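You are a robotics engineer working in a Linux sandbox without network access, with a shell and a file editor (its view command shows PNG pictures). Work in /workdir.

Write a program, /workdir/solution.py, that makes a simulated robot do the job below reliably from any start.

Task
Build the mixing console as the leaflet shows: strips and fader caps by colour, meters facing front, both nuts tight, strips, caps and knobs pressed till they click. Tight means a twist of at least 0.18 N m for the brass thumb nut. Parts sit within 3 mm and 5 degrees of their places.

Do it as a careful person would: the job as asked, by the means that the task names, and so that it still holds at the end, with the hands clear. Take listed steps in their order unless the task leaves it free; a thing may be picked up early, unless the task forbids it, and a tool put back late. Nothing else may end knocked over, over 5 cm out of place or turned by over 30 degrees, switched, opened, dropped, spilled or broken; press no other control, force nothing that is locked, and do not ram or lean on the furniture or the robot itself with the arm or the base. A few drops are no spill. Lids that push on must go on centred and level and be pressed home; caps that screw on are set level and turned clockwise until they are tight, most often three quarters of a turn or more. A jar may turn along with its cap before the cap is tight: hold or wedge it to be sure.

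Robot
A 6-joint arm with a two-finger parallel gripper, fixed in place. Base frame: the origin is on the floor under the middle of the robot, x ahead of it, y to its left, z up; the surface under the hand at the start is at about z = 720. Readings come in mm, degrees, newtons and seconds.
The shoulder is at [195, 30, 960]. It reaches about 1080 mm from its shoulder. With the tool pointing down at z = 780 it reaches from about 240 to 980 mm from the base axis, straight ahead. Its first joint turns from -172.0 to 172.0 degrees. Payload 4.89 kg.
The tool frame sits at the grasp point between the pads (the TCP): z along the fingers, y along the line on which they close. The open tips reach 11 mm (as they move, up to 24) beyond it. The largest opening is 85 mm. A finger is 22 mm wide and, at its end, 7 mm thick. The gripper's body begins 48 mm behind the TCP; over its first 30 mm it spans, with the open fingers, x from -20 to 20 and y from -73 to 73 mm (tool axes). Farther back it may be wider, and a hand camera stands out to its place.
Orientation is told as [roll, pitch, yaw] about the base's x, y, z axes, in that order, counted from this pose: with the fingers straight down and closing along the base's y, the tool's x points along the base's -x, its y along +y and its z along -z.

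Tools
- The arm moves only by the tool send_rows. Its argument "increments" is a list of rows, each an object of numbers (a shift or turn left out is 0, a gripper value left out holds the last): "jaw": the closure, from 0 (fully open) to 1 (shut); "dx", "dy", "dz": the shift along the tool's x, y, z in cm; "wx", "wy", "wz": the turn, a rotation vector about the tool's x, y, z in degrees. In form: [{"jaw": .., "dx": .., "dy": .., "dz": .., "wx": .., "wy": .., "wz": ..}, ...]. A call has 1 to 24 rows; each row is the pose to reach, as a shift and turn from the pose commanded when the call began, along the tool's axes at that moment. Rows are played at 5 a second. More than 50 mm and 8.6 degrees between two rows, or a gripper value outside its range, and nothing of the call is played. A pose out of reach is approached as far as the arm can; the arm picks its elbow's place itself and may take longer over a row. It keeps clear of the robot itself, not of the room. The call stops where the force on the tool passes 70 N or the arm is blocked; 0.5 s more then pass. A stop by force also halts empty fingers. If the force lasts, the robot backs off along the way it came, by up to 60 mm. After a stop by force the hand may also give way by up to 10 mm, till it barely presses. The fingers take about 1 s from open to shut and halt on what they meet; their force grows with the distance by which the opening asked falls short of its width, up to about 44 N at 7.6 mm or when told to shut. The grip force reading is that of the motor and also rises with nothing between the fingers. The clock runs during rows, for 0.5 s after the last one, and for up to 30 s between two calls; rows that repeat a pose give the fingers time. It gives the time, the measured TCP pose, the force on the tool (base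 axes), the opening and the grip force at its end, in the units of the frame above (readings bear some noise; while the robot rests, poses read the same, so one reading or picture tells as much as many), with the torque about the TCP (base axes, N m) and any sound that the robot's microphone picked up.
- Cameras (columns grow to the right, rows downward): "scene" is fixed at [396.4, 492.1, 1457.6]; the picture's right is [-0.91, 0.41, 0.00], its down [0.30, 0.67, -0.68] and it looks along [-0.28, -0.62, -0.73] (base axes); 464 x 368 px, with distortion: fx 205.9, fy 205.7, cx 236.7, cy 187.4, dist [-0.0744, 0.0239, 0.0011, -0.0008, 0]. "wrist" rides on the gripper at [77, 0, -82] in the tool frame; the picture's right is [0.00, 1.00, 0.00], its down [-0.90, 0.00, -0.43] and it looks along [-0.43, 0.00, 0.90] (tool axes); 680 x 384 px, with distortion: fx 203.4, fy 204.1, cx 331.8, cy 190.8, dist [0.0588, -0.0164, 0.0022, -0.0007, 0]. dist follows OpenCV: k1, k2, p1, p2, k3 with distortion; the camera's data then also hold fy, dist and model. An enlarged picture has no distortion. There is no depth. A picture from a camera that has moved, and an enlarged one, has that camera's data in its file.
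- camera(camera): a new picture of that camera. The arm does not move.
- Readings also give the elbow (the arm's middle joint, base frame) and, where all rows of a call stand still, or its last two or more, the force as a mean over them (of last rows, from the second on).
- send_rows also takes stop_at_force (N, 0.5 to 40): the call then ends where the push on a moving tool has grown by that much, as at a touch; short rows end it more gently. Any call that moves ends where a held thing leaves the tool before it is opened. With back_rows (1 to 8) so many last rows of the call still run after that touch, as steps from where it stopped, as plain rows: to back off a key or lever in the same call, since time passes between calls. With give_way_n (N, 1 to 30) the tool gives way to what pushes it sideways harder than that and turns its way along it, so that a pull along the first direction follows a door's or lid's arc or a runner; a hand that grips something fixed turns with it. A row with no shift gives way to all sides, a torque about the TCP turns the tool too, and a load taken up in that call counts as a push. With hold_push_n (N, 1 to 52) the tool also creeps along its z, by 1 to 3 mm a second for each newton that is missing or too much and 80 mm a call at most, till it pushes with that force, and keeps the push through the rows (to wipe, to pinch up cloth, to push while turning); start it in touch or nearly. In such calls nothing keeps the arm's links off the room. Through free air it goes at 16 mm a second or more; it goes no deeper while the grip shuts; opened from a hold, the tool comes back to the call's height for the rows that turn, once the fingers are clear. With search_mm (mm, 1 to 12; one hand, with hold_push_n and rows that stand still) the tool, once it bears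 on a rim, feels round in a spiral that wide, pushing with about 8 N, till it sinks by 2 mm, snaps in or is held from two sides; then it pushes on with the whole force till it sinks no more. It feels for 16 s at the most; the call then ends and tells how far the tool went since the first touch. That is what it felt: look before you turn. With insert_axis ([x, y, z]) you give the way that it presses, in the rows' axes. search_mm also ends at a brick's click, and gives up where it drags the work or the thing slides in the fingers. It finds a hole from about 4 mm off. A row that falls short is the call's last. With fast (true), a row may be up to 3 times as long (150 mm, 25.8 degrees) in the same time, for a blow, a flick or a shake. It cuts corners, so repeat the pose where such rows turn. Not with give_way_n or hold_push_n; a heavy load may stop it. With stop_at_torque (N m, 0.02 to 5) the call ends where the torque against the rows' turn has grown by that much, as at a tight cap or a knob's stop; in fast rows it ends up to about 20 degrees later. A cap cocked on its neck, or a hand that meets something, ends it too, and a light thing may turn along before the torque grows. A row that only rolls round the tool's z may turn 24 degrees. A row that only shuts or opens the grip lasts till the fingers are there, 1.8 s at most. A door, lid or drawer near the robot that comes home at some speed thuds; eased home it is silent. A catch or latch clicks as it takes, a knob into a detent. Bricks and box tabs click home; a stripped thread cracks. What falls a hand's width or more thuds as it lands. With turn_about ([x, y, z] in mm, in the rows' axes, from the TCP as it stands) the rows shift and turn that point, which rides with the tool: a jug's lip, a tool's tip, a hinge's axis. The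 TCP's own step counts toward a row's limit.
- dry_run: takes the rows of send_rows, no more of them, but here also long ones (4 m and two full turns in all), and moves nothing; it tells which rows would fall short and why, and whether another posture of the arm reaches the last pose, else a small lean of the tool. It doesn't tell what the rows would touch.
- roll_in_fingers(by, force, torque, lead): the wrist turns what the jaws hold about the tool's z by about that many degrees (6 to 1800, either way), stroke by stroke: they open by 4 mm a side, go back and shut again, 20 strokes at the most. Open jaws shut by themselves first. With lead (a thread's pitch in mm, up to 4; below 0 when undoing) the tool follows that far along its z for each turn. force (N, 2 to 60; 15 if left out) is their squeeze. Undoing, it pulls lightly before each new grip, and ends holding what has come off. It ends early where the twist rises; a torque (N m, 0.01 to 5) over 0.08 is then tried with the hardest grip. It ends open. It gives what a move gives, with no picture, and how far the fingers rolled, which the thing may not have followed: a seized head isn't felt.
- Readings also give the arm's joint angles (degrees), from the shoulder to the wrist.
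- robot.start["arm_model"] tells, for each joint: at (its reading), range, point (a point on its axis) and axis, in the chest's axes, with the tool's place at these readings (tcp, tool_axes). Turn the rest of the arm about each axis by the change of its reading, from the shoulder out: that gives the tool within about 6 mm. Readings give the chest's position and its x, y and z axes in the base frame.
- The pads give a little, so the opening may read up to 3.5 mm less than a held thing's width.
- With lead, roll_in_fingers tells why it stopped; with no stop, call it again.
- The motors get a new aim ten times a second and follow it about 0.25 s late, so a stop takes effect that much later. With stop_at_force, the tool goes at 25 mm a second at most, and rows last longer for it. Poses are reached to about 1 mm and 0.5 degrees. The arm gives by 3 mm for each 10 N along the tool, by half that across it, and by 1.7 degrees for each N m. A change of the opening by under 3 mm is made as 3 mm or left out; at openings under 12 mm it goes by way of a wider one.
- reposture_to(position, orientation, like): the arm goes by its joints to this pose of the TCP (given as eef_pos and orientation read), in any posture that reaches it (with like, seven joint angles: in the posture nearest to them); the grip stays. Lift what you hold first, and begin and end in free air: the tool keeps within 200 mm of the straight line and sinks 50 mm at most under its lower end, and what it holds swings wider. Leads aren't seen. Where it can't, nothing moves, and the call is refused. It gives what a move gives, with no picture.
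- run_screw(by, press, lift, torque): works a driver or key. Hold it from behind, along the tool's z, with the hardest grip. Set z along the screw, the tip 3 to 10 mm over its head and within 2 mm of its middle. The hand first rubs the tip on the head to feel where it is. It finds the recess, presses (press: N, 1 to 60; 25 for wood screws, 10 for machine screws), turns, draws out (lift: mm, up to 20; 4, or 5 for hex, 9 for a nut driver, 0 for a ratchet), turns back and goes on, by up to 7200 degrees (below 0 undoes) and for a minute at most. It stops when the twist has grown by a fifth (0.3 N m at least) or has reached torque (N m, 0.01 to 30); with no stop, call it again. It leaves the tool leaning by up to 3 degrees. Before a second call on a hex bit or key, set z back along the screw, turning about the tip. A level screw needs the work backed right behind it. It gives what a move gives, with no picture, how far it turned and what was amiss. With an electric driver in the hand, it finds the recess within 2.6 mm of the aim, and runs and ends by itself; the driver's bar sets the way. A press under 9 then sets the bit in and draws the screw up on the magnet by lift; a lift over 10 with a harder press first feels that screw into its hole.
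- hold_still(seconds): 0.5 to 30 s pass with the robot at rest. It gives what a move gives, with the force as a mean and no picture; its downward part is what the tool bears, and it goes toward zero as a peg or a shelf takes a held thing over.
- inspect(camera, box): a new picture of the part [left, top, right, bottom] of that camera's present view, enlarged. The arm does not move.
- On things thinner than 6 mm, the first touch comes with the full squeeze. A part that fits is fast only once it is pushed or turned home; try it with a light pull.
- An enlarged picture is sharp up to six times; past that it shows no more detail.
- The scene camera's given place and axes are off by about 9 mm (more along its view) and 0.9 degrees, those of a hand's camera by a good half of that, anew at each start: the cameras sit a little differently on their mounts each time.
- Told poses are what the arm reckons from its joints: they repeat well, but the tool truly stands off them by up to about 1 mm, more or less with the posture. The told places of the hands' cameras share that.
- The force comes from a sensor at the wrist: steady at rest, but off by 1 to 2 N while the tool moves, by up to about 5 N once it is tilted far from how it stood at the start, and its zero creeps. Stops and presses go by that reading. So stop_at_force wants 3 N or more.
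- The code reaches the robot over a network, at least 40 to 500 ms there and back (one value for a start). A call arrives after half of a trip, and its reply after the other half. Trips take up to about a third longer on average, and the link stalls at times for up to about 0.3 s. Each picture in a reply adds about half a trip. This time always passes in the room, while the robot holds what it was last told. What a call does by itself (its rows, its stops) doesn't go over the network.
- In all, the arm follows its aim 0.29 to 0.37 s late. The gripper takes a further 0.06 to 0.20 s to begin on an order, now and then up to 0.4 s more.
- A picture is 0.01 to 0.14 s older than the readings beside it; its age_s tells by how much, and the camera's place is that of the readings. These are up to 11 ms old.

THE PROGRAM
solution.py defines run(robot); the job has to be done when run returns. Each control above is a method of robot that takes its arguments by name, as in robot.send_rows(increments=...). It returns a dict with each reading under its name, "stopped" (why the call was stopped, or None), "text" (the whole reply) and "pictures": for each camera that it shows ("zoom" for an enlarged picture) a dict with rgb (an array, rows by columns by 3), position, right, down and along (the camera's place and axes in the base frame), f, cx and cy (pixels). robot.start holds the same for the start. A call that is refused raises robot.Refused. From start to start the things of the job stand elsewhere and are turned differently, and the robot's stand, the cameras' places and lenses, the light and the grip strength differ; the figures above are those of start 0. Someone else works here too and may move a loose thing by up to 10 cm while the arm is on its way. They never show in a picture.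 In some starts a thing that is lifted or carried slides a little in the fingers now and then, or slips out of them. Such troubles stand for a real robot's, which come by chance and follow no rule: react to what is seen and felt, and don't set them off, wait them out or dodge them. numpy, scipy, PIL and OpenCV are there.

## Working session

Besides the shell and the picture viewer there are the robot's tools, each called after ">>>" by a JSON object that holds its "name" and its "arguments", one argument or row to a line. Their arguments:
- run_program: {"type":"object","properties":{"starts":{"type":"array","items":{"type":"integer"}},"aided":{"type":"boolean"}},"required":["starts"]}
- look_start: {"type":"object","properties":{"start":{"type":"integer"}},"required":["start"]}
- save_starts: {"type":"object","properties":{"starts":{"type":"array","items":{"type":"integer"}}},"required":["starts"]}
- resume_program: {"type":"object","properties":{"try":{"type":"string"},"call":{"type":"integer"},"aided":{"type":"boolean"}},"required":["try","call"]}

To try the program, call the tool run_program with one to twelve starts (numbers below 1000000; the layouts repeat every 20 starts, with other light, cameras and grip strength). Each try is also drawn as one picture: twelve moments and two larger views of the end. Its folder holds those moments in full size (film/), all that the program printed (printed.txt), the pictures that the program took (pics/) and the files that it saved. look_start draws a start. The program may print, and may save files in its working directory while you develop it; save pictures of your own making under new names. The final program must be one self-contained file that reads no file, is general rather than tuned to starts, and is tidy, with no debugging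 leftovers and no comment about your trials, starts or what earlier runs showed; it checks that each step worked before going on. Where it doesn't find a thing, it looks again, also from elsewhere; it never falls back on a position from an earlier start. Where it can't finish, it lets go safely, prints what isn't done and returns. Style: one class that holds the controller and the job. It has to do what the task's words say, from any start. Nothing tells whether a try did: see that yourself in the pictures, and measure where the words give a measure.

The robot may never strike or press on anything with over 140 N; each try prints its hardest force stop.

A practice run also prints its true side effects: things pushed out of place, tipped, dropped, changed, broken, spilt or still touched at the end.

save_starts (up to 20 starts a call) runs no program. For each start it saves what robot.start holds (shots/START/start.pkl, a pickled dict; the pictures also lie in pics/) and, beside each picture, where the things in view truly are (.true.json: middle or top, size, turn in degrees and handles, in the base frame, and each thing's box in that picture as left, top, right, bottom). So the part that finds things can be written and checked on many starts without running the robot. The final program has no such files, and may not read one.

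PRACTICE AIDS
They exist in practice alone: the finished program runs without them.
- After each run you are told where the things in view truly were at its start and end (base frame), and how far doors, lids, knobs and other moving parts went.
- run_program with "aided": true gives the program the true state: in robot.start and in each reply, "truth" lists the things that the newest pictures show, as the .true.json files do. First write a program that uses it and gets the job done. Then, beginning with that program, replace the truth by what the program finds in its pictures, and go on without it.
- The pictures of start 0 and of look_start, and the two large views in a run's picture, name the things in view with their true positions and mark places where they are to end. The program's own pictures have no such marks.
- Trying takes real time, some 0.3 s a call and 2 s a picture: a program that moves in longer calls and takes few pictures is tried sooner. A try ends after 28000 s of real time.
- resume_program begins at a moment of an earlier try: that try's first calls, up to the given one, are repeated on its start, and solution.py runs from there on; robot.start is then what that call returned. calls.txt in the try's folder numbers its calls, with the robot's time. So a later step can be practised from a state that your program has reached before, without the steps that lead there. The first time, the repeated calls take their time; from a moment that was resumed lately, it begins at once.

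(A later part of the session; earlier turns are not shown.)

```bash
cd /workdir; sed -n 348,455p dev/p1_geo.py
```

```text
def project(view, points, pose=None):
    """The pixels of points, and the size of a pixel there."""
    pose = view.pose if pose is None else pose
    local = (points - pose[:3, 3]) @ pose[:3, :3]
    depth = np.maximum(local[..., 2], 1.0)
    flat = local[..., :2] / depth[..., None]
    if view.dist is not None:
        k1, k2, p1, p2 = view.dist[:4]
        x, y = flat[..., 0], flat[..., 1]
        r2 = np.minimum(x * x + y * y, 3.5)
        radial = 1 + k1 * r2 + k2 * r2 * r2
        flat = np.stack([x * radial + 2 * p1 * x * y + p2 * (r2 + 2 * x * x),
                         y * radial + 2 * p2 * x * y + p1 * (r2 + 2 * y * y)], -1)
    return flat * view.f + view.centre, depth / view.f[0]


def in_picture(view, pixels, margin=3):
    return ((pixels > margin) & (pixels < view.size - 1 - margin)).all(-1)


def sample(image, pixels):
    pixels = np.asarray(pixels, np.float32)
    return cv2.remap(image, pixels[..., 0], pixels[..., 1], cv2.INTER_LINEAR, borderMode=cv2.BORDER_REPLICATE)


def blurred(view, blur):
    blur = round(float(np.clip(blur, 0.7, 3.0)) * 3) / 3
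    if blur not in view.blurred:
        view.blurred[blur] = cv2.GaussianBlur(view.tone, (0, 0), blur)
    return view.blurred[blur], blur


def hidden(eye, points, solids):
    """Which of the points lie behind one of the solids."""
    covered = np.zeros(len(points), bool)
    rays = points - eye
    for solid in solids:
        start = solid.planes[:, :3] @ eye + solid.planes[:, 3]
        slope = rays @ solid.planes[:, :3].T
        slope[np.abs(slope) < 1e-9] = 1e-9
        crossing = -start / slope
        enter = np.where(slope < 0, crossing, 0).max(1)
        leave = np.where(slope > 0, crossing, 1).min(1)
        covered |= enter < leave
    return covered


def facing(eye, shape):
    """The numbers of the edge samples of a model that show from a point."""
    edges = shape.edges
    sight = unit(eye - edges[:, :3])
    one, two = (edges[:, 6:9] * sight).sum(1), (edges[:, 9:12] * sight).sum(1)
    keep = np.where(edges[:, 15] > 0, (one > 0) != (two > 0), np.maximum(one, two) > 0.12)
    keep = np.flatnonzero(keep & (np.abs((edges[:, 3:6] * sight).sum(1)) < 0.97))
    return keep[~hidden(eye, edges[keep, :3], shape.solids)]


def showing(view, shape, pose, screens=()):
    """The edge samples of a model that the view can show, in the model's axes."""
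    edges = shape.edges[facing(put(inv(pose), view.pose[:3, 3]), shape)]
    edges = edges[in_picture(view, project(view, put(pose, edges[:, :3]))[0])]
    return edges[~hidden(view.pose[:3, 3], put(pose, edges[:, :3]), [*screens, *view.screens])]


def share_shown(view, shape, pose, screens=()):
    whole = shape.edges[facing(put(inv(pose), view.pose[:3, 3]), shape)]
    return showing(view, shape, pose, screens)[:, 16].sum() / whole[:, 16].sum()


def paint_of(view, shape, pose, screens=()):
    """The colours that the view shows at a model's colour samples."""
    eye, paint = view.pose[:3, 3], placed(pose, shape)
    points = paint.paint[:, :3]
    pixels = project(view, points)[0]
    keep = ((paint.paint[:, 3:] * unit(eye - points)).sum(1) > 0.35) & in_picture(view, pixels)
    keep &= ~hidden(eye, points, [*paint.solids, *screens, *view.screens])
    return sample(view.rgb, pixels[keep][None])[0] if keep.any() else np.zeros((0, 3), np.float32)


def colour_of(samples, white):
    """The name of the colour that samples show, given how white looks. Glare may wash out most of them."""
    if len(samples) < 3:
        return None
    hue, saturation, value = cv2.cvtColor((samples / white).astype(np.float32)[None], cv2.COLOR_RGB2HSV)[0].T
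    if np.percentile(value, 70) < 0.2:
        return None
    tinted = saturation > 0.38
    if tinted.mean() < 0.15:
        tinted = saturation > 0.16
        if tinted.mean() < 0.6:
            return 'white'
    votes = {name: np.mean(np.abs(wrap(hue[tinted] - wanted)) < 24) for name, wanted in HUES.items()}
    name = max(votes, key=votes.get)
    return name if votes[name] > 0.6 else None


def match(view, edges, pose, reach):
    """For each edge sample, the picture's nearest strong edge within reach, across its direction."""
    points = put(pose, edges[:, :3])
    pixels, grain = project(view, points)
    along = unit(project(view, put(pose, edges[:, :3] + 0.2 * edges[:, 3:6]))[0] - pixels)
    across = along[:, ::-1] * [1, -1]
    bright = ((project(view, put(pose, edges[:, :3] + 0.2 * edges[:, 12:15]))[0] - pixels) * across).sum(1)
    span = max(reach / np.median(grain), 2.0)
    image, blur = blurred(view, span / 7)
    offsets = np.linspace(-span, span, 21)
```

```bash
cd /workdir; sed -n 1,430p dev/p2_job.py
```

```text
# ---------------------------------------------------------------- the kit

def grips(width, tips, yaws, offsets=(0,), cost=0.0, middle=0.0):
    """Ways to hold a part across a width, with the fingertips at a height over its foot."""
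    return [Record(width=width, cost=cost + 0.6 * abs(along),
                   pose=shift(middle) @ turn(z=yaw) @ shift(along, 0, tips + tip_depth(width)) @ DOWN)
            for yaw in yaws for along in offsets]


def pinch(width, middle, rotation, long, tall, cost=0.0):
    """Two faces of a part that the pads can bear on, a width apart along the rotation's y axis."""
    contacts = lattice(*(np.linspace(-size / 2, size / 2, 1 + int(size / 1.5)) for size in (long, 0, tall)))
    return Record(width=width, pose=shift(*middle) @ rotation, contacts=contacts, cost=cost)


def kit():
    """The kinds of parts.

    period is the turn after which one looks the same, twin a pose that looks much like it, spins the turns in which it
    may be seated (with a cost), entry the height at which it meets its place and push the force that seats it. grips
    are for seating it. For one that has fallen, turns are the ways it may lie, pinches the places to take it by, and
    steady is the lean from which it comes down upright.
    """
    around, halfway = range(0, 360, 30), range(0, 180, 15)
    across_x, across_y, across_z = turn(z=90), turn(), turn(x=90)
    any_axis = np.array([Rotation.align_vectors([way], [Z])[0].as_matrix() for way in directions(15)])
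    strip = Record(shape=strip_model(False), period=360, twin=shift(-40) @ turn(z=180), spins={0: 0}, entry=20, push=26,
                   grips=grips(32, 25.2, (0, 180), (0, 12, -12, 24, -24, 36, -36)), steady=30,
                   turns=turns_of('ZYX', np.r_[:360:7.5], np.r_[-24:25:12], np.r_[:360:22.5]),
                   pinches=[pinch(2.5, (BLADE[0], 0, 37), across_x, 5, 9, 8)]
                   + [pinch(width, (x, 0, z), rotation, 24, tall, abs(x) / 6) for x in (0, 20, -20, 40, -40)
                      for width, z, rotation, tall in ((32, 25.8, across_y, 9), (27.2, 10, across_y, 18),
                                                       (31, 15.5, across_z, 26))])
    bridge = Record(shape=bridge_model(), period=360, twin=turn(z=180), spins={0: 0}, entry=21, push=8,
                    grips=grips(30, 24, (90, -90), (0, 10, -10, 20, -20), middle=1), steady=40,
                    turns=turns_of('ZXY', np.r_[:360:6], np.r_[-20:21:10], np.r_[:360:30]),
                    pinches=[pinch(width, (x, y, z), rotation, 24, tall, abs(y) / 4) for y in (0, 20, -20, 40, -40)
                             for width, x, z, rotation, tall in ((30, 1, 24, across_x, 32), (38, 0, 2.6, across_x, 4),
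                                                                 (41.3, 1, 20.6, across_z, 24))])
    nut = Record(shape=nut_model(), period=0, twin=None, spins=dict.fromkeys(around, 0), entry=16, push=6,
                 grips=grips(28, 5.5, around), steady=71, turns=any_axis,
                 pinches=[pinch(14, (0, 0, 7), across_z, 10, 10)]
                 + [pinch(28, (0, 0, 9.5), turn(z=yaw), 0, 8) for yaw in halfway])
    cap = Record(shape=cap_model(), period=180, twin=None, spins={0: 0, 180: 0}, entry=9, push=18,
                 grips=grips(14, 3.5, (0, 180), (0, 5, -5)) + grips(22, 3.5, (90, -90), (0, 5, -5), 12), steady=32,
                 turns=turns_of('ZYX', np.r_[:360:15], np.r_[:91:22.5], np.r_[:180:22.5]),
                 pinches=[pinch(22, (0, 0, 6.5), across_x, 12, 11), pinch(14, (0, 0, 6.5), across_y, 20, 11),
                          pinch(13, (0, 0, 6.5), across_z, 20, 12)])
    knob = Record(shape=knob_model(), period=0, twin=None, spins={a: 40 * (a > 0) for a in around}, entry=11, push=20,
                  grips=grips(16, 3.5, around), steady=30, turns=any_axis,
                  pinches=[pinch(15, (0, 0, 7.4), across_z, 10, 10)]
                  + [pinch(16, (0, 0, 6.5), turn(z=yaw), 0, 12) for yaw in halfway])
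    return {'strip': strip, 'bridge': bridge, 'nut': nut, 'cap': cap, 'knob': knob}


def righting_grips(part):
    """Ways to hold a part as it lies, each with the best lie in which to let it go over a floor at the origin.

    A part that cannot be brought near enough to upright is laid on its side, to be taken again from there. Grips like
    those that were tried before on the same spot cost more.
    """
    stances = turns_of('YZ', np.linspace(0, SLANT, 8), np.r_[:360:15]) @ DOWN[:3, :3]
    ups, slants = stances[:, 2].T, angle_of(-stances[:, 2, 2])
    corners, middle = corners_of(part.shape), middle_of(part.shape)[0]
    for pinched, angle, flip in product(part.kind.pinches, range(0, 360, 5), (0, 180)):
        side = pinched.pose @ turn(y=angle) @ turn(z=flip)
        hand = part.pose @ side
        slant = lean(hand @ DOWN)
        if slant > SLANT:
            continue
        back, opened = inv(side), hand_model(round(pinched.width + 6))
        contacts = put(back @ pinched.pose, pinched.contacts)
        leans = angle_of(back[:3, 2] @ ups)
        repeats = sum(apart(hand, other)[0] < 10 and np.abs((hand * other).sum(0)[1:3]).min() > 0.94
                      for other in part.tried)
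        costs = np.where(leans < part.kind.steady, 0.3 * leans, 60 + 0.3 * np.abs(leans - 85) + 100 * (leans > 128))
        costs += pinched.cost + 0.15 * (slant + slants) + 15 * repeats
        part_low, hand_low = (put(back, corners) @ ups).min(0), (opened.skin @ ups).min(0) - 2
        for x, tip in lattice(np.r_[-12:13:2], np.r_[-4:17:1.5]):
            covered = ((np.abs(contacts[:, 0] - x) < 9.5) & (contacts[:, 2] < tip - 1.5)).sum()
            if covered < 3:
                continue
            tcp = np.array([x, 0, tip - tip_depth(pinched.width)])
            drop = put(back, middle) @ ups - np.minimum(part_low, hand_low + tcp @ ups)
            best = (costs + 1.5 * drop).argmin()
            lie = shift(z=drop[best])
            lie[:3, :3] = stances[best] @ back[:3, :3]
            yield Record(width=pinched.width, side=side, pose=side @ shift(*tcp), lie=lie @ shift(*-middle),
                         cost=costs[best] + 1.5 * drop[best] + 30 / np.sqrt(covered))


def fits_round(shape, grip):
    """Whether the hand, shut nearly to a grip's width, is clear of the part itself."""
    hand = hand_model(round(grip.width + 3))
    return max(sunk(put(grip.pose, hand.skin), shape.solids), sunk(put(inv(grip.pose), shape.skin), hand.solids)) < -1.3


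def steps_of(labels):
    """The leaflet's steps for the bays' colours; each is a list of parts, whose order is free."""
    kinds = kit()

    def part(name, kind, seat, colour=None, host=None, shape=None):
        return Record(name=name, sort=kind, kind=kinds[kind], shape=shape or kinds[kind].shape, colour=colour,
                      host=host, seat=shift(*seat), pose=None, last=None, seated=None, done=False, setbacks=0,
                      fallen=False, tried=[])

    strips = [part(f'{colour} strip', 'strip', bay, colour, shape=strip_model(colour != 'white'))
              for colour, bay in zip(labels, BAYS)]
    return [strips, [part('meter bridge', 'bridge', BRIDGE_SEAT)],
            [part(f'{side} nut', 'nut', stud) for side, stud in zip(('left', 'right'), STUDS)],
            [part(f'{strip.colour} fader cap', 'cap', BLADE, strip.colour, strip) for strip in strips],
            [part(f'knob of the {strip.name}', 'knob', SHAFT, None, strip) for strip in strips
             if strip.colour != 'white']]


# ---------------------------------------------------------------- the job

class ConsoleBuilder:
    """Drives the arm, keeps track of where the things are and builds the console.

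    A setback is raised as a RuntimeError; the part is then looked for anew and tried again.
    """
    TRIES = 12
    SEEN = 0.6                              # the agreement of edges from which a thing counts as seen
    UPRIGHT = 4.0                           # the lean up to which a part counts as standing
    WRIST = 168.0                           # how far the last joint is turned at the most
    REACH = 790.0                           # from the shoulder to the end of the forearm, nearly stretched
    LINKS = (242.0, 100.0, 127.0)           # from the TCP to the wrist's middle, and its two links to the forearm

    def __init__(self, robot):
        self.robot = robot
        self.heard = ''
        self.note(robot.start)
        self.aim = self.tool                # the pose that the arm was last told
        arm, chest = robot.start['arm_model'], shift(*robot.start['chest position'])
        chest[:3, :3] = np.transpose(robot.start['chest axes'])
        self.shoulder = put(chest, arm['point'][0])
        self.side_step = (np.array(arm['tcp']) - arm['point'][0]) @ arm['axis'][1]
        self.mount_error = np.eye(4)
        self.lens = view_of(robot.start['pictures']['wrist'], self.mount_error)
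        self.mount = inv(self.tool) @ self.lens.told
        self.white = np.full(3, 220.0)
        self.frame_shape = frame_model()
        self.frame = None
        self.floor = TABLE + BOARD
        self.site = shift(560, 0, self.floor)               # where the frame stood at first
        self.surroundings = prism(rectangle(0, 0, 600, 1400), -BOARD, 0, 200)
        self.steps, self.parts = [], []
        self.vacated = []                   # the points at which a part has gone missing
        self.held = None                    # the part in the fingers, its grip and its pose in the tool's axes

    # ------------------------------------------------------------ the arm

    def note(self, reply):
        self.tool = shift(*reply['eef_pos'])
        self.tool[:3, :3] = Rotation.from_euler('xyz', reply['orientation'], degrees=True).as_matrix() @ DOWN[:3, :3]
        self.gap = reply['finger_gap']
        self.heard += ''.join(line for line in reply['text'].splitlines() if line.startswith('heard'))
        return reply

    def send(self, rows, trail=(), **options):
        """Plays rows. A load that is missed on the way through the trail's poses fell some three rows earlier."""
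        reply = self.note(self.robot.send_rows(increments=rows, **options))
        if self.held and ('left the tool' in reply['text'] or self.gap < self.held.grip.width - 5):
            self.aim = self.tool
            trail = trail or [self.tool]
            nearest = int(np.argmin([apart(pose, self.tool)[0] for pose in trail]))
            self.lose(self.held.part, trail[max(nearest - 3, 0)] @ self.held.pose, fallen=True)
            self.held = None
            raise RuntimeError('it slipped out of the fingers')
        return reply

    def arm_at(self, hand):
        """For a pose of the hand: the wrist's joints, how far the arm is stretched and the last joint is turned."""
        middle = put(hand, (0, 0, -self.LINKS[0]))
        x, y, _ = middle - self.shoulder
        swing = np.degrees(np.arctan2(y, x) - np.arcsin(min(self.side_step / np.hypot(x, y), 1.0)))
        side = put(turn(z=swing), Y)
        link = unit(np.cross(hand[:3, 2], side))
        joints = middle - np.cumsum([0 * Z, self.LINKS[1] * link, self.LINKS[2] * side], 0)
        return Record(joints=joints, swing=swing, stretch=np.linalg.norm(joints[2] - self.shoulder),
                      wrist=np.degrees(np.arctan2(-link @ hand[:3, 1], -link @ hand[:3, 0])))

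    def reaches(self, hand):
        arm = self.arm_at(hand)
        return abs(arm.wrist) < self.WRIST and 220 < arm.stretch < self.REACH + 15

    def bulk(self, hand, gap):
        """Points on the hand and on the wrist."""
        balls = self.arm_at(hand).joints[:, None] + 72 * unit(lattice(*[(-1, 0, 1)] * 3))
        return np.vstack([put(hand, hand_model(round(gap)).skin), *balls])

    def way(self, start, goal, pace):
        """Poses along a straight line, turning the way that the last joint allows."""
        yaws = [arm.swing + arm.wrist for arm in map(self.arm_at, (start, goal))]
        tilts = [six_of(turn(z=-yaw) @ pose @ DOWN)[3:] for yaw, pose in zip(yaws, (start, goal))]
        one, other = (np.r_[pose[:3, 3], yaw, tilt] for pose, yaw, tilt in zip((start, goal), yaws, tilts))
        change = other - one
        count = int(max(np.linalg.norm(change[:3]) / pace, (abs(change[3]) + np.linalg.norm(change[4:])) / 8)) + 1
        return [shift(*at[:3]) @ turn(z=at[3]) @ turn(*at[4:]) @ DOWN for at in np.linspace(one, other, count + 1)[1:]]

    def follow(self, poses, gap=None, touch=None):
        """Goes through poses, one to a row. Returns False if a touch of that force ended it."""
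        options = {'stop_at_force': touch} if touch else {}
        jaw = {} if gap is None else {'jaw': float(np.clip(1 - gap / 85, 0, 1))}
        for first in range(0, len(poses), 20):
            leg = poses[first:first + 20]
            sixes = [six_of(inv(self.aim) @ pose) / [10, 10, 10, 1, 1, 1] for pose in (*leg, leg[-1])]
            reply = self.send([dict(zip(('dx', 'dy', 'dz', 'wx', 'wy', 'wz'), map(float, six)), **jaw)
                               for six in sixes], poses, **options)
            if reply['stopped'] or 'out of reach' in reply['text']:
                self.aim = self.tool
                if touch and reply['stopped']:
                    return False
                raise RuntimeError(f"the arm fell short ({reply['stopped'] or 'out of reach'})")
            self.aim = leg[-1]
        if not touch:
            lag = six_of(inv(self.aim) @ self.tool)
            self.aim = self.aim @ step(lag * (0.35 if np.abs(lag).max() < 0.8 else 1.0))
        return True

    def move(self, goal, pace, touch=None):
        """Goes straight to a pose, by pace mm a row."""
        return self.follow(self.way(self.aim, goal, pace), touch=touch)

    def rise(self, height):
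        """Draws the hand straight back, out of any touch."""
        count = int(height / 15) + 1
        self.send([{'dz': -height / 10 * min(k / count, 1)} for k in range(1, count + 2)])
        self.aim = self.tool

    def jaws(self, gap):
        self.send([{'jaw': float(np.clip(1 - gap / 85, 0, 1))}])

    def press(self, force, rows=5, **options):
        self.send([{'dz': 0.0}] * rows, hold_push_n=force, **options)
        self.aim = self.tool

    def safe_heights(self, poses, gap, margin):
        """The lowest heights of the TCP at which the hand and its load keep clear of everything in these poses."""
        ground, heights = terrain(self.solids(), margin + 4), []
        for pose in poses:
            load = [put(pose @ self.held.pose, self.held.part.shape.skin)] if self.held else []
            heights.append(pose[2, 3] + margin - headroom(ground, np.vstack([self.bulk(pose, gap), *load])))
        return np.array(heights)

    def travel(self, goal, gap=None):
        """Goes to a pose over whatever is in the way. A load is carried low, so that it cannot fall far."""
        pace, margin = (20, 8) if self.held else (34, 16)
        poses = [self.aim, *self.way(self.aim, at_height(goal, self.aim[2, 3]), pace)]
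        needs = maximum_filter1d(self.safe_heights(poses, max(self.gap, gap or 0), margin), 3)
        if not self.held:
            needs = np.maximum(needs, self.floor + 110)
        needs[[0, -1]] = np.maximum(needs[[0, -1]], (self.aim[2, 3], goal[2, 3]))
        needs = np.minimum(np.maximum.accumulate(needs), np.maximum.accumulate(needs[::-1])[::-1])
        rows = np.arange(len(needs))
        heights = (needs - pace * np.abs(rows[:, None] - rows)).max(1)
        if heights[0] > self.aim[2, 3] + 1:
            self.move(at_height(self.aim, heights[0]), pace)
        self.follow([at_height(pose, height) for pose, height in zip(poses[1:], heights[1:])], gap)
        if heights[-1] > goal[2, 3] + 0.1 and not (self.move(goal, 5, touch=8) if self.held else self.move(goal, 25)):
            raise RuntimeError('something stood in the way')

    # ------------------------------------------------------------ the things

    def standing(self, but=None):
        carried = self.held and self.held.part
        return [part for part in self.parts if part.pose is not None and part is not but and part is not carried]

    def solids(self, but=None):
        solids = solids_at(self.site, self.surroundings)
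        if self.frame is not None:
            solids += solids_at(self.frame, self.frame_shape)
        return solids + [solid for part in self.standing(but) for solid in solids_at(part.pose, part.shape)]

    def hand_solids(self, but=None):
        solids = solids_at(self.tool, hand_model(round(self.gap)))
        if self.held and self.held.part is not but:
            solids += solids_at(self.tool @ self.held.pose, self.held.part.shape)
        return solids

    def screens(self, part):
        return self.hand_solids(part) + self.solids(part)

    def set_frame(self, pose):
        self.frame = pose
        for part in self.parts:
            if part.seated is not None:
                part.pose = pose @ part.seated

    def seat_of(self, part):
        return (part.host.pose if part.host else self.frame) @ part.seat

    def lose(self, part, near=None, fallen=False):
        """Forgets a part's pose. One that may have fallen is not taken to stand upright when it is looked for."""
        part.last = part.pose if near is None else near
        part.pose, part.seated, part.done, part.fallen = None, None, False, fallen
        self.vacated = [point for point in self.vacated if np.linalg.norm(point - part.last[:3, 3]) > 60]
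        self.vacated.append(part.last[:3, 3])

    # ------------------------------------------------------------ seeing

    def snap(self, points, margin=10.0):
        """An enlarged picture of the hand camera that holds these points as far as it can."""
        pixels, grain = project(self.lens, np.asarray(points), self.tool @ self.mount @ self.mount_error)
        size, spare = self.lens.size, margin / np.median(grain)
        low, high = np.clip(pixels.min(0) - spare, 0, size), np.clip(pixels.max(0) + spare, 0, size)
        extent = size * np.clip(((high - low) / size).max(), 1 / 6, 1)
        corner = np.clip((low + high - extent) / 2, 0, size - extent)
        reply = self.robot.inspect(camera='wrist', box=[int(round(v)) for v in (*corner, *(corner + extent))])
        return view_of(reply['pictures']['zoom'], self.mount_error)

    def bring_camera(self, point, distance, yaw, tilt):
        """Brings the hand camera over a point."""
        hand = turn(z=yaw) @ turn(y=tilt) @ DOWN
        eye = np.asarray(point) - distance * put(hand, (-0.2, 0, 0.98))
        hand[:3, 3] = eye - put(hand, self.mount[:3, 3])
        while self.arm_at(hand).stretch > self.REACH:
            hand[:3, 3] += 5 * unit(self.shoulder - hand[:3, 3]) * [1, 1, 0]
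        hand[2, 3] = max(hand[2, 3], self.safe_heights([hand], 85, 16)[0])
        if not self.reaches(hand):
            raise RuntimeError('the camera cannot be brought there')
        self.travel(hand, None if self.held else 85)

    def look_around(self, point, half):
        """Views from above and from four sides of what lies within half of a point, as far as the arm gets there."""
        views, swing = [], self.arm_at(shift(*point) @ DOWN).swing
        for yaw in np.array([135, 45, 0, -45, -135]) * np.copysign(1, self.arm_at(self.aim).wrist):
            try:
                self.bring_camera(point, 130 + half, swing + yaw, -20 if yaw else 10)
            except RuntimeError as setback:
                print(f'a view is left out: {setback}')
                continue
            views.append(self.snap(point + np.c_[circle(0, 0, 2 * half), np.zeros(24)], 0))
            views[-1].screens = self.hand_solids()
        return views

    def snap_patch(self, pose, long, wide):
        return self.snap(put(pose, np.c_[rectangle(0, 0, long, wide), np.zeros(4)]), 0)

    def console_shape(self):
        return joined(self.frame_shape, *(placed(part.seated, part.shape) for part in self.parts
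                                          if part.seated is not None))

    def search_frame(self, view, centre, half):
        """The frame's pose in a view, wherever it stands near the centre, or None."""
        shape, screens = self.console_shape(), self.hand_solids()
        found = [fit([view], shape, guess, (8, 8, 15, 0, 0, 4), screens, reaches=(8, 5, 3, 2, 1))
                 for guess in likely_poses(view, shape, self.floor, centre, half, 360, 4)]
        pose, quality = max(found, key=lambda pair: pair[1], default=(None, 0))
        return pose if quality > self.SEEN and share_shown(view, shape, pose) > 0.9 else None

    def find_frame(self):
        places = [(560, -150), (560, 200), (560, -500), (780, -150), (350, -350), (350, 350)]
        for x, y in places if self.frame is None else [self.frame[:2, 3], *places]:
            self.bring_camera((x, y, self.floor), 420, 0, 9)
            pose = self.search_frame(self.snap_patch(shift(x, y, self.floor), 440, 760), (x, y), 380)
            if pose is not None:
                return self.set_frame(pose)
        raise RuntimeError('the console frame is not to be seen')

    def calibrate_camera(self):
        """Measures how the hand camera sits on its mount, from views of the frame, and reads the bays' labels."""
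        views, poses, error = [], [], 0.0
        for x, y, yaw, tilt in ((0, 0, 0, 12), (0, 180, 0, 9), (0, 0, -50, 5), (0, 0, -110, -8), (0, 0, 0, -20),
                                (0, 0, 110, 10), (0, 0, 60, -8), (0, -180, 0, 9)):
            self.bring_camera(put(self.frame, (x, y, 25)), 250, heading(self.frame) + yaw, tilt)
            view = self.snap(corners_of(self.frame_shape, self.frame), 5)
            pose, quality = fit([view], self.frame_shape, self.frame, (20, 20, 20, 3, 3, 5), self.hand_solids(),
                                reaches=(10, 7, 4, 2.5, 1.5, 0.8))
            if quality > 0.7:
                views.append(view)
                poses.append(pose)
                self.mount_error, self.frame, error = calibrate(views, self.frame_shape, poses)
        if len(views) < 7 or error > 0.6:
            self.mount_error = np.eye(4)
            raise RuntimeError('the views of the console frame do not agree')
        self.floor, self.site, self.surroundings = self.frame[2, 3], self.frame, surroundings_model()
        labels = [paint_of(views[0], spots((LABEL_X - 4, LABEL_X + 4), (y - 13, y - 12, y + 12, y + 13), DECK),
                           poses[0]) for _, y, _ in BAYS]
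        self.white = max((np.median(samples, 0) for samples in labels if len(samples)), key=np.min)
        colours = [colour_of(samples, self.white) for samples in labels]
        if set(colours) != set(COLOURS):
            raise RuntimeError('the labels cannot be read')
        return colours

    def settle(self, view, part, guess):
        """The pose of a loose part near a guess, how well it agrees, and the share of it that shows."""
        screens, kind = self.screens(part), part.kind
        best = None
        for start in [guess] if kind.twin is None else [guess, guess @ kind.twin]:
            pose, quality = fit([view], part.shape, start, (4, 4, 0, 0, 0, 6 * (kind.period > 0)), screens)
            share = share_shown(view, part.shape, pose, screens)
            found = Record(pose=pose, quality=quality, share=share, evidence=share * (quality - 0.55),
                           colour=colour_of(paint_of(view, part.shape, pose, screens), self.white))
            if best is None or (quality > 0.55 and found.evidence > best.evidence):
                best = found
        if part.sort == 'knob':
            best.pose = shift(*best.pose[:3, 3]) @ turn(z=pointer_of(view, best.pose))
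        return best

    def check_loose(self, view, target=None):
        """Updates the loose parts that a view shows, and forgets those that are no longer there."""
        loose = [part for part in self.standing() if part.seated is None and lean(part.pose) < self.UPRIGHT]
        for part in loose:
            if part is not target and share_shown(view, part.shape, part.pose, self.screens(part)) < 0.7:
                continue
            found = self.settle(view, part, part.pose)
            if found.quality < 0.5:
                self.lose(part)
                continue
            part.pose = found.pose
            if part is target and part.colour not in (None, found.colour):
                owners = [other for other in loose if other.sort == part.sort and other.colour == found.colour]
                self.lose(part)
                for owner in owners:
                    part.pose, owner.pose = owner.pose, found.pose
                return

    def overlaps(self, part, pose):
        """Whether a part at this pose would be in the same space as a thing that is known."""
        return sunk(put(pose, core_of(part.shape)), self.solids(part)) > 2

    def seek_lost(self, view, centre, half, floor):
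        """Looks in a view for the parts whose places are not known, and at each find again, enlarged."""
        for sort in dict.fromkeys(part.sort for part in self.parts):
            lost = [part for part in self.parts if part.sort == sort and part.pose is None and not part.fallen]
            if not lost:
```

```bash
cd /workdir; sed -n 431,860p dev/p2_job.py
```

```text
                continue
            kind = lost[0].kind
            count = 4 + 2 * sum(part.sort == sort for part in self.parts)
            founds = [self.settle(view, lost[0], guess)
                      for guess in likely_poses(view, kind.shape, floor, centre, half, kind.period, count)]
            for found in sorted(founds, key=lambda found: -found.evidence):
                if not lost or found.quality < 0.45 or found.share < 0.5 or self.overlaps(lost[0], found.pose):
                    continue
                found = self.settle(self.snap(corners_of(kind.shape, found.pose), 12), lost[0], found.pose)
                owners = [part for part in lost if part.colour in (None, found.colour)]
                if owners and found.quality > 0.68:
                    owners[0].pose = found.pose
                    lost = [part for part in lost if part.pose is None]

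    def survey(self, point, yaw=0.0, tilt=9.0):
        """Looks at the surroundings of a point, with the hand staying over the board."""
        x, y, _ = put(inv(self.frame), (*point[:2], self.floor))
        over = put(self.frame, (np.clip(x, -150, 100), np.clip(y, -330, 330), 15))
        self.bring_camera(over, 290, heading(self.frame) + yaw, tilt)
        view = self.snap_patch(self.frame @ shift(x, y, 15), 270, 400)
        self.check_loose(view)
        self.seek_lost(view, point, 240, self.floor)

    def look_for(self, part, point, half):
        """The ways in which a part may lie within half of a point, the likeliest first."""
        views = self.look_around(point, half + middle_of(part.shape)[1])
        if len(views) < 2:
            return []
        if np.linalg.norm(point - self.frame[:3, 3]) < 170:
            self.see_frame(views, shift(*self.frame[:3, 3]))
        return lying(views, part, point, half, self.solids(part), self.white)

    def search(self, part):
        """Looks for a part however it lies, outward from where it was last, and at each find again from near."""
        middle = middle_of(part.shape)[0]
        last = put(self.frame if part.last is None else part.last, middle)
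        points = put(self.site, lattice(np.r_[-290:111:100], np.r_[-400:401:100], [0]))
        points = np.array([last, *sorted(points, key=lambda point: np.linalg.norm((point - last)[:2]))])
        points[:, 2] = np.minimum(heights_at(terrain(self.solids(), 10), points), self.floor + DECK) + 12
        for point in points:
            for guess in self.look_for(part, point, 70):
                finds = self.look_for(part, put(guess.pose, middle), 15) if guess.worth > 0.05 else []
                if finds and finds[0].worth > 0.22 and finds[0].quality > 0.5:
                    part.pose, part.fallen = self.levelled(finds[0].pose), False
                    return
        part.setbacks += self.TRIES // 2
        raise RuntimeError('it is not to be seen')

    def levelled(self, pose):
        """The pose, set exactly upright if it stands on the board or the table."""
        floor = min((self.floor, self.floor - BOARD), key=lambda floor: abs(pose[2, 3] - floor))
        if lean(pose) < self.UPRIGHT and abs(pose[2, 3] - floor) < 1.5:
            return shift(*pose[:2, 3], floor) @ turn(z=heading(pose))
        return pose

    def find(self, part):
        """Looks where things have gone missing, then farther and from other sides till this part's place is known."""
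        while self.vacated:
            self.survey(self.vacated.pop())
        places = [put(self.frame, (x, y, 0)) for x in (30, -120) for y in (290, -290, 0)]
        places.sort(key=lambda point: 0 if part.last is None else np.linalg.norm(point - part.last[:3, 3]))
        for point, (yaw, tilt) in product(places[:3], ((25, -8), (-25, 16))):
            if part.pose is None and not part.fallen:
                self.survey(point, yaw, tilt)
        if part.pose is None:
            self.search(part)

    def see_held(self, views):
        """Measures how the held part lies in the fingers."""
        held = self.held
        shape, screens = held.part.shape, self.screens(held.part)
        pivot = self.tool @ shift(z=tip_depth(held.grip.width) - 4)
        expected = self.tool @ held.pose
        pose, quality = fit(views, shape, expected, (0.8, 0.4, 0.3, 0.2, 0.4, 0.3), screens, pivot=pivot)
        if quality < 0.75 or apart(pose, expected)[0] > 1.2:
            for x, z, pitch in product((0, -4, 4), (0, 4), (0, -7, 7)):
                start = pivot @ shift(x, 0, z) @ turn(y=pitch) @ inv(pivot) @ expected
                other, better = fit(views, shape, start, (4, 0.4, 4, 0.3, 8, 0.3), screens, pivot=pivot)
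                if better > quality + 0.05:
                    pose, quality = other, better
        if quality < 0.5:
            raise RuntimeError('it is not seen in the fingers')
        held.pose = inv(self.tool) @ pose

    def see_frame(self, views, pivot):
        """Measures the frame's pose, by itself and by the parts on it."""
        loose = [solid for part in self.standing() if part.seated is None for solid in solids_at(part.pose, part.shape)]
        shape, screens = self.console_shape(), self.hand_solids() + loose
        frame, quality = fit(views, shape, self.frame, (3, 3, 0.4, 0, 0, 1), screens, pivot=pivot)
        for x, y in ((0, 0), (4, 0), (-4, 0), (0, 4), (0, -4)):
            if quality < 0.7:
                other, better = fit(views, shape, shift(x, y) @ self.frame, (6, 6, 0.4, 0, 0, 2), screens,
                                    reaches=(5, 3, 1.5, 1.0, 0.7), pivot=pivot)
                if better > quality:
                    frame, quality = other, better
        if quality > 0.55:
            self.set_frame(frame)
        return quality > 0.55

    def see_place(self, views, part):
        """Measures where the place of a part is."""
        pivot = shift(*self.seat_of(part)[:3, 3])
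        if not self.see_frame(views, pivot):
            return False
        if part.host:
            pose, quality = fit(views, part.host.shape, part.host.pose, (1, 1, 0.3, 0, 0, 0.5),
                                self.screens(part.host), reaches=(1.2, 0.7), pivot=pivot)
            if quality > self.SEEN:
                part.host.pose = pose
        return True

    # ------------------------------------------------------------ handling

    def plan(self, part):
        """The best way to take a part and to seat it, or None if its neighbours leave the fingers no room."""
        seat = self.seat_of(part)
        grounds = [terrain(self.solids(part), margin) for margin in (0.5, 1.2, 2.0, 3.0)]
        plans = []
        for grip in part.kind.grips:
            hand = part.pose @ grip.pose
            if not self.reaches(hand):
                continue
            for spare, cost in ((10, 0), (4, 10)):
                room = room_for(self.bulk(hand, grip.width + spare), grounds)
                if room:
                    break
            else:
                continue
            cost += grip.cost - 5 * room + 0.03 * abs(wrap(heading(hand @ DOWN)))
            for spin, extra in part.kind.spins.items():
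                final = seat @ turn(z=spin) @ grip.pose
                room = room_for(self.bulk(final, grip.width + 4), grounds[:3])
                if room and self.reaches(final):
                    extra += 0.1 * abs(wrap(heading(final @ DOWN) - heading(self.frame))) - 10 * room
                    plans.append(Record(grip=grip, opening=grip.width + spare, spin=spin, cost=cost + extra))
        return min(plans, key=lambda plan: plan.cost, default=None)

    def sweep(self, hand, gap, backs):
        """Points on the hand as it is drawn back from a pose by these distances."""
        return np.vstack([self.bulk(hand @ shift(z=-back), gap) for back in backs])

    def free_place(self, part, grip, lie):
        """The pose of the hand at the nearest place on the board or table with room for a part that lies so."""
        ground = terrain(self.solids(part), 6)
        places = put(self.site, lattice(np.r_[-240:-159:20, -30:111:20], np.r_[-370:371:20], [0]))
        places[:, 2] = heights_at(ground, places)
        fringe = lattice((-16, 0, 16), (-16, 0, 16), [0])
        wrist = self.arm_at(part.pose @ grip.pose).wrist
        for place in sorted(places[places[:, 2] < self.floor + 1], key=lambda at: np.linalg.norm(at - part.pose[:3, 3])):
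            poses = [shift(*place) @ turn(z=heading(self.site) - heading(lie) + yaw) @ lie for yaw in range(0, 360, 30)]
            for pose in sorted(poses, key=lambda pose: abs(self.arm_at(pose @ grip.pose).wrist - wrist)):
                hand, covered = pose @ grip.pose, np.vstack(put(pose, part.shape.skin) + fringe[:, None])
                if (np.ptp(heights_at(ground, covered)) < 1 and self.reaches(hand)
                        and headroom(ground, self.sweep(hand, grip.width + 6, (0, 30, 60))) > 0):
                    return hand
        return None

    def plan_righting(self, part):
        """The best way to take a part however it lies and to put it down elsewhere."""
        grounds = [terrain(self.solids(part), margin) for margin in (0.4, 1.2, 2.5)]
        best = Record(cost=np.inf)
        for grip in sorted(righting_grips(part), key=lambda grip: grip.cost):
            hand = part.pose @ grip.pose
            if grip.cost >= best.cost:
                break
            if not room_for(self.bulk(hand, grip.width), grounds[:1]) or not self.reaches(hand):
                continue
            for spare, cost in ((10, 0), (6, 3), (3, 8)):
                room = room_for(np.vstack([self.bulk(hand, grip.width),
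                                           self.sweep(hand, grip.width + spare, range(0, 41, 8))]), grounds)
                cost += grip.cost + 6 * (2.5 - room)
                if room and cost < best.cost and fits_round(part.shape, grip):
                    best = Record(grip=grip, opening=grip.width + spare, spin=0, cost=cost)
        place = self.free_place(part, best.grip, best.grip.lie) if best.cost < np.inf else None
        if place is None:
            raise RuntimeError('the fingers cannot get at it')
        return best, place

    def stand_up(self, part):
        """Takes a part that lies badly or has no room round it, and puts it down in the open."""
        plan, place = self.plan_righting(part)
        hand, ground = part.pose @ plan.grip.pose, terrain(self.solids(), 3)
        part.tried.append(part.pose @ plan.grip.side)
        hovers = [hand @ shift(z=-back) for back in range(25, 81, 5)]
        self.travel(next((hover for hover in hovers if headroom(ground, self.bulk(hover, plan.opening)) > 4),
                         hovers[-1]), plan.opening)
        view, screens = self.snap(corners_of(part.shape, part.pose), 15), self.screens(part)
        pose, quality = fit([view], all_round(part.shape), part.pose, (0.7, 0.7, 0.7, 1, 1, 1), screens,
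                            pivot=part.pose @ plan.grip.side)
        if quality > 0.5:
            part.pose = pose
        elif quality < 0.25 and share_shown(view, part.shape, part.pose, screens) > 0.5:
            raise RuntimeError('it is no longer there')
        self.move(part.pose @ plan.grip.pose @ shift(z=-20), pace=6, touch=6)
        self.grasp(part, plan)
        self.set_down(place)

    def set_down(self, place):
        part = self.held.part
        self.travel(shift(z=8) @ place)
        self.move(shift(z=-1) @ place, pace=1.5, touch=4)
        last = self.tool @ self.held.pose
        self.let_go(6)
        self.lose(part, last, fallen=True)
        self.rise(60)

    def approach(self, part):
        """Hovers over a part that stands with room round it, and sees that it is where the plan has it."""
        for _ in range(8):
            self.find(part)
            plan = self.plan(part) if lean(part.pose) < self.UPRIGHT else None
            if plan is None:
                self.stand_up(part)
                continue
            expected = part.pose
            hand = expected @ plan.grip.pose
            self.travel(at_height(hand, self.safe_heights([hand], plan.opening, 9)[0]), plan.opening)
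            self.check_loose(self.snap(corners_of(part.shape, expected), 30), part)
            if part.pose is not None and np.all(np.array(apart(part.pose, expected)) < (3, 8)):
                return plan
        raise RuntimeError('it does not stay in its place')

    def grasp(self, part, plan):
        if not self.move(part.pose @ plan.grip.pose, pace=3, touch=5):
            raise RuntimeError('the fingers met something')
        self.jaws(0)
        if abs(self.gap - plan.grip.width) > 2.5:
            self.jaws(plan.opening)
            raise RuntimeError('the fingers did not close on it')
        seen, pose = inv(self.tool) @ part.pose, inv(plan.grip.pose)
        pose[[0, 2], 3] = seen[[0, 2], 3]
        self.held = Record(part=part, grip=plan.grip, pose=pose, spin=plan.spin)

    def goal(self, height=0.0):
        """The pose of the hand at which the held part is at this height over its seat."""
        held = self.held
        return self.seat_of(held.part) @ shift(z=height) @ turn(z=held.spin) @ inv(held.pose)

    def height(self):
        """How far the held part is over its seat."""
        return (inv(self.seat_of(self.held.part)) @ self.tool @ self.held.pose)[2, 3]

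    def line_up(self):
        """Holds the part over its place and measures the two against each other."""
        part = self.held.part
        for _ in range(3):
            self.travel(self.goal(part.kind.entry + 14))
            before = self.goal()
            corners = corners_of(part.shape, self.tool @ self.held.pose)
            views = [self.snap(np.vstack([corners, self.seat_of(part)[:3, 3]]), 35)]
            if part.sort == 'bridge':
                hole = min(put(self.frame, STUDS), key=lambda stud: np.linalg.norm(stud - views[0].pose[:3, 3]))
                views.append(self.snap([hole, hole + (part.kind.entry + 14) * Z], 35))
            self.see_held(views)
            if not self.see_place(views, part):
                self.find_frame()
            elif np.all(np.array(apart(before, self.goal())) < (3, 2.5)):
                return
        raise RuntimeError('it cannot be lined up with its place')

    def enter(self, feel):
        """Lowers the held part into or onto its place. If it stands on a rim, it may feel round for the way in."""
        entry = self.held.part.kind.entry
        self.move(self.goal(entry + 3), pace=6)
        self.move(self.goal(-1), pace=1.5, touch=4)
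        if feel and self.height() > 0.6 * entry:
            self.press(10, search_mm=3)
        return self.height() < 0.6 * entry

    def push_home(self):
        """Presses the held part till it clicks; the bridge only has to lie on its seat."""
        part = self.held.part
        if part.sort == 'bridge':
            self.press(part.kind.push)
            home = self.height() < 1.5
        else:
            for force in (part.kind.push, part.kind.push + 10):
                self.press(force, 6)
                if 'snap' in self.heard:
                    break
            home = 'snap' in self.heard
        self.press(2)
        if not home and part.sort != 'bridge':
            home = not self.move(self.aim @ shift(z=-4), pace=0.5, touch=4)
        if home:
            self.let_go(4)
        return home

    def screw_on(self):
        """Turns the held nut down its thread till it is tight."""
        self.press(self.held.part.kind.push)
        if self.height() > THREAD + 1.5:
            return False
        self.held = None
        for _ in range(6):
            reply = self.note(self.robot.roll_in_fingers(by=1800, force=15, torque=0.25, lead=1.0))
            self.aim = self.tool
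            if 'rose to the torque' in reply['text']:
                return True
        raise RuntimeError('it does not get tight')

    def let_go(self, spare):
        width, self.held = self.held.grip.width, None
        self.jaws(width + spare)

    def sits(self, part, view):
        """Whether a view shows a part in its place; if so, its pose on the frame is noted."""
        seat, period = self.seat_of(part), part.kind.period
        place = seat @ turn(z=heading(part.pose) - heading(seat)) if period < 360 else seat
        pose, quality = fit([view], part.shape, place, (1, 1, 0, 0, 0, 1.5 * (period > 0)), self.screens(part))
        if quality < 0.5 or np.any(np.array(apart(pose, place)) > (2.2, 3.5)):
            return False
        part.pose, part.seated = pose, inv(self.frame) @ pose
        return True

    def review(self, parts):
        """Looks at the console from above, and from other sides if need be. Parts not seen in place count as lost."""
        unseen = list(parts)
        for yaw, tilt in ((0, 10), (60, -5), (-60, 0)):
            self.bring_camera(put(self.frame, (0, 0, 45)), 220, heading(self.frame) + yaw, tilt)
            view = self.snap_patch(self.frame @ shift(z=45), 200, 280)
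            if not self.see_frame([view], shift(*self.frame[:3, 3])):
                self.find_frame()
                continue
            unseen = [part for part in unseen if not self.sits(part, view)]
            if not unseen:
                return
        for part in unseen:
            self.lose(part, fallen=True)

    def on_seat(self):
        """Whether the held part is in its place already, though perhaps not home."""
        kind = self.held.part.kind
        off = inv(self.seat_of(self.held.part)) @ self.tool @ self.held.pose
        return (np.linalg.norm(off[:2, 3]) < 2.5 and off[2, 3] < 0.5 * kind.entry
                and (self.held.part.sort == 'nut' or abs(wrap(heading(off) - self.held.spin)) < 4))

    def assemble(self, part):
        self.grasp(part, self.approach(part))
        for attempt in range(4):
            self.heard = ''
            entered = attempt == 0 and self.on_seat()
            if not entered:
                self.line_up()
                entered = self.enter(attempt > 0)
            seated = inv(self.frame) @ self.seat_of(part) @ turn(z=self.held.spin)
            if entered and (self.screw_on() if part.sort == 'nut' else self.push_home()):
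                break
            self.rise(part.kind.entry + 10 - self.height())
        else:
            raise RuntimeError('it does not go into its place')
        part.seated, part.pose = seated, self.frame @ seated
        self.rise(30)
        if part.sort == 'bridge' or not self.sits(part, self.snap(corners_of(part.shape, part.pose), 25)):
            self.review([part])
        if part.seated is None:
            raise RuntimeError('it is not seen in its place')
        part.done = True

    def recover(self, part):
        """Gets the hand clear and empty after a setback. The part's pose is then in doubt."""
        for _ in range(3):
            try:
                if not self.held and self.gap < 3:
                    self.jaws(part.kind.grips[0].width + 4)
                self.rise(35)
                if self.held:
                    grip = Record(pose=inv(self.held.pose), width=self.held.grip.width)
                    place = self.free_place(part, grip, getattr(self.held.grip, 'lie', turn()))
                    self.set_down(part.pose @ grip.pose if place is None else place)
                break
            except (RuntimeError, self.robot.Refused) as setback:
                print(f'{part.name}: {setback}')
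        if part.pose is not None and not self.held:
            self.lose(part, fallen=True)

    def get_bearings(self):
        """Finds the frame, reads its labels and looks over the parts on either side of it."""
        for attempt in range(3):
            try:
                self.find_frame()
                self.steps = steps_of(self.calibrate_camera())
                break
            except RuntimeError as setback:
                print(f'console frame: {setback}')
        else:
            raise RuntimeError('the console frame cannot be measured')
        self.parts = [part for parts in self.steps for part in parts]
        for side in (-290, 290):
            self.survey(put(self.frame, (30, side, 0)))

    def work(self):
        """Goes through the steps in their order. Within one, a fallen part comes first, then the one nearest to the
        frame, which is carried over the fewest others; one that keeps giving trouble waits for the rest."""
        while True:
            waiting = next((waiting for parts in self.steps
                            if (waiting := [part for part in parts if not part.done])), None)
            if waiting is None:
                return
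            part = min(waiting, key=lambda part: (part.setbacks // 4, not part.fallen,
                                                  0 if part.pose is None else apart(part.pose, self.frame)[0]))
            if part.setbacks >= self.TRIES or self.held:
                raise RuntimeError(f'the {part.name} was tried too often')
            try:
                self.assemble(part)
                print(f'{part.name}: in place')
                if len(waiting) == 1:
                    self.review([part for part in self.parts if part.done])
            except (RuntimeError, self.robot.Refused) as setback:
                print(f'{part.name}: {setback}')
                part.setbacks += 1
                self.recover(part)

    def build(self):
        try:
            self.get_bearings()
            self.work()
        except (RuntimeError, self.robot.Refused) as trouble:
            print(f'stopped: {trouble}')
        self.rise(60)
        undone = [part.name for part in self.parts if not part.done] if self.parts else ['everything']
        print(f'not done: {", ".join(undone)}' if undone else 'the console is built')


def run(robot):
    ConsoleBuilder(robot).build()
```

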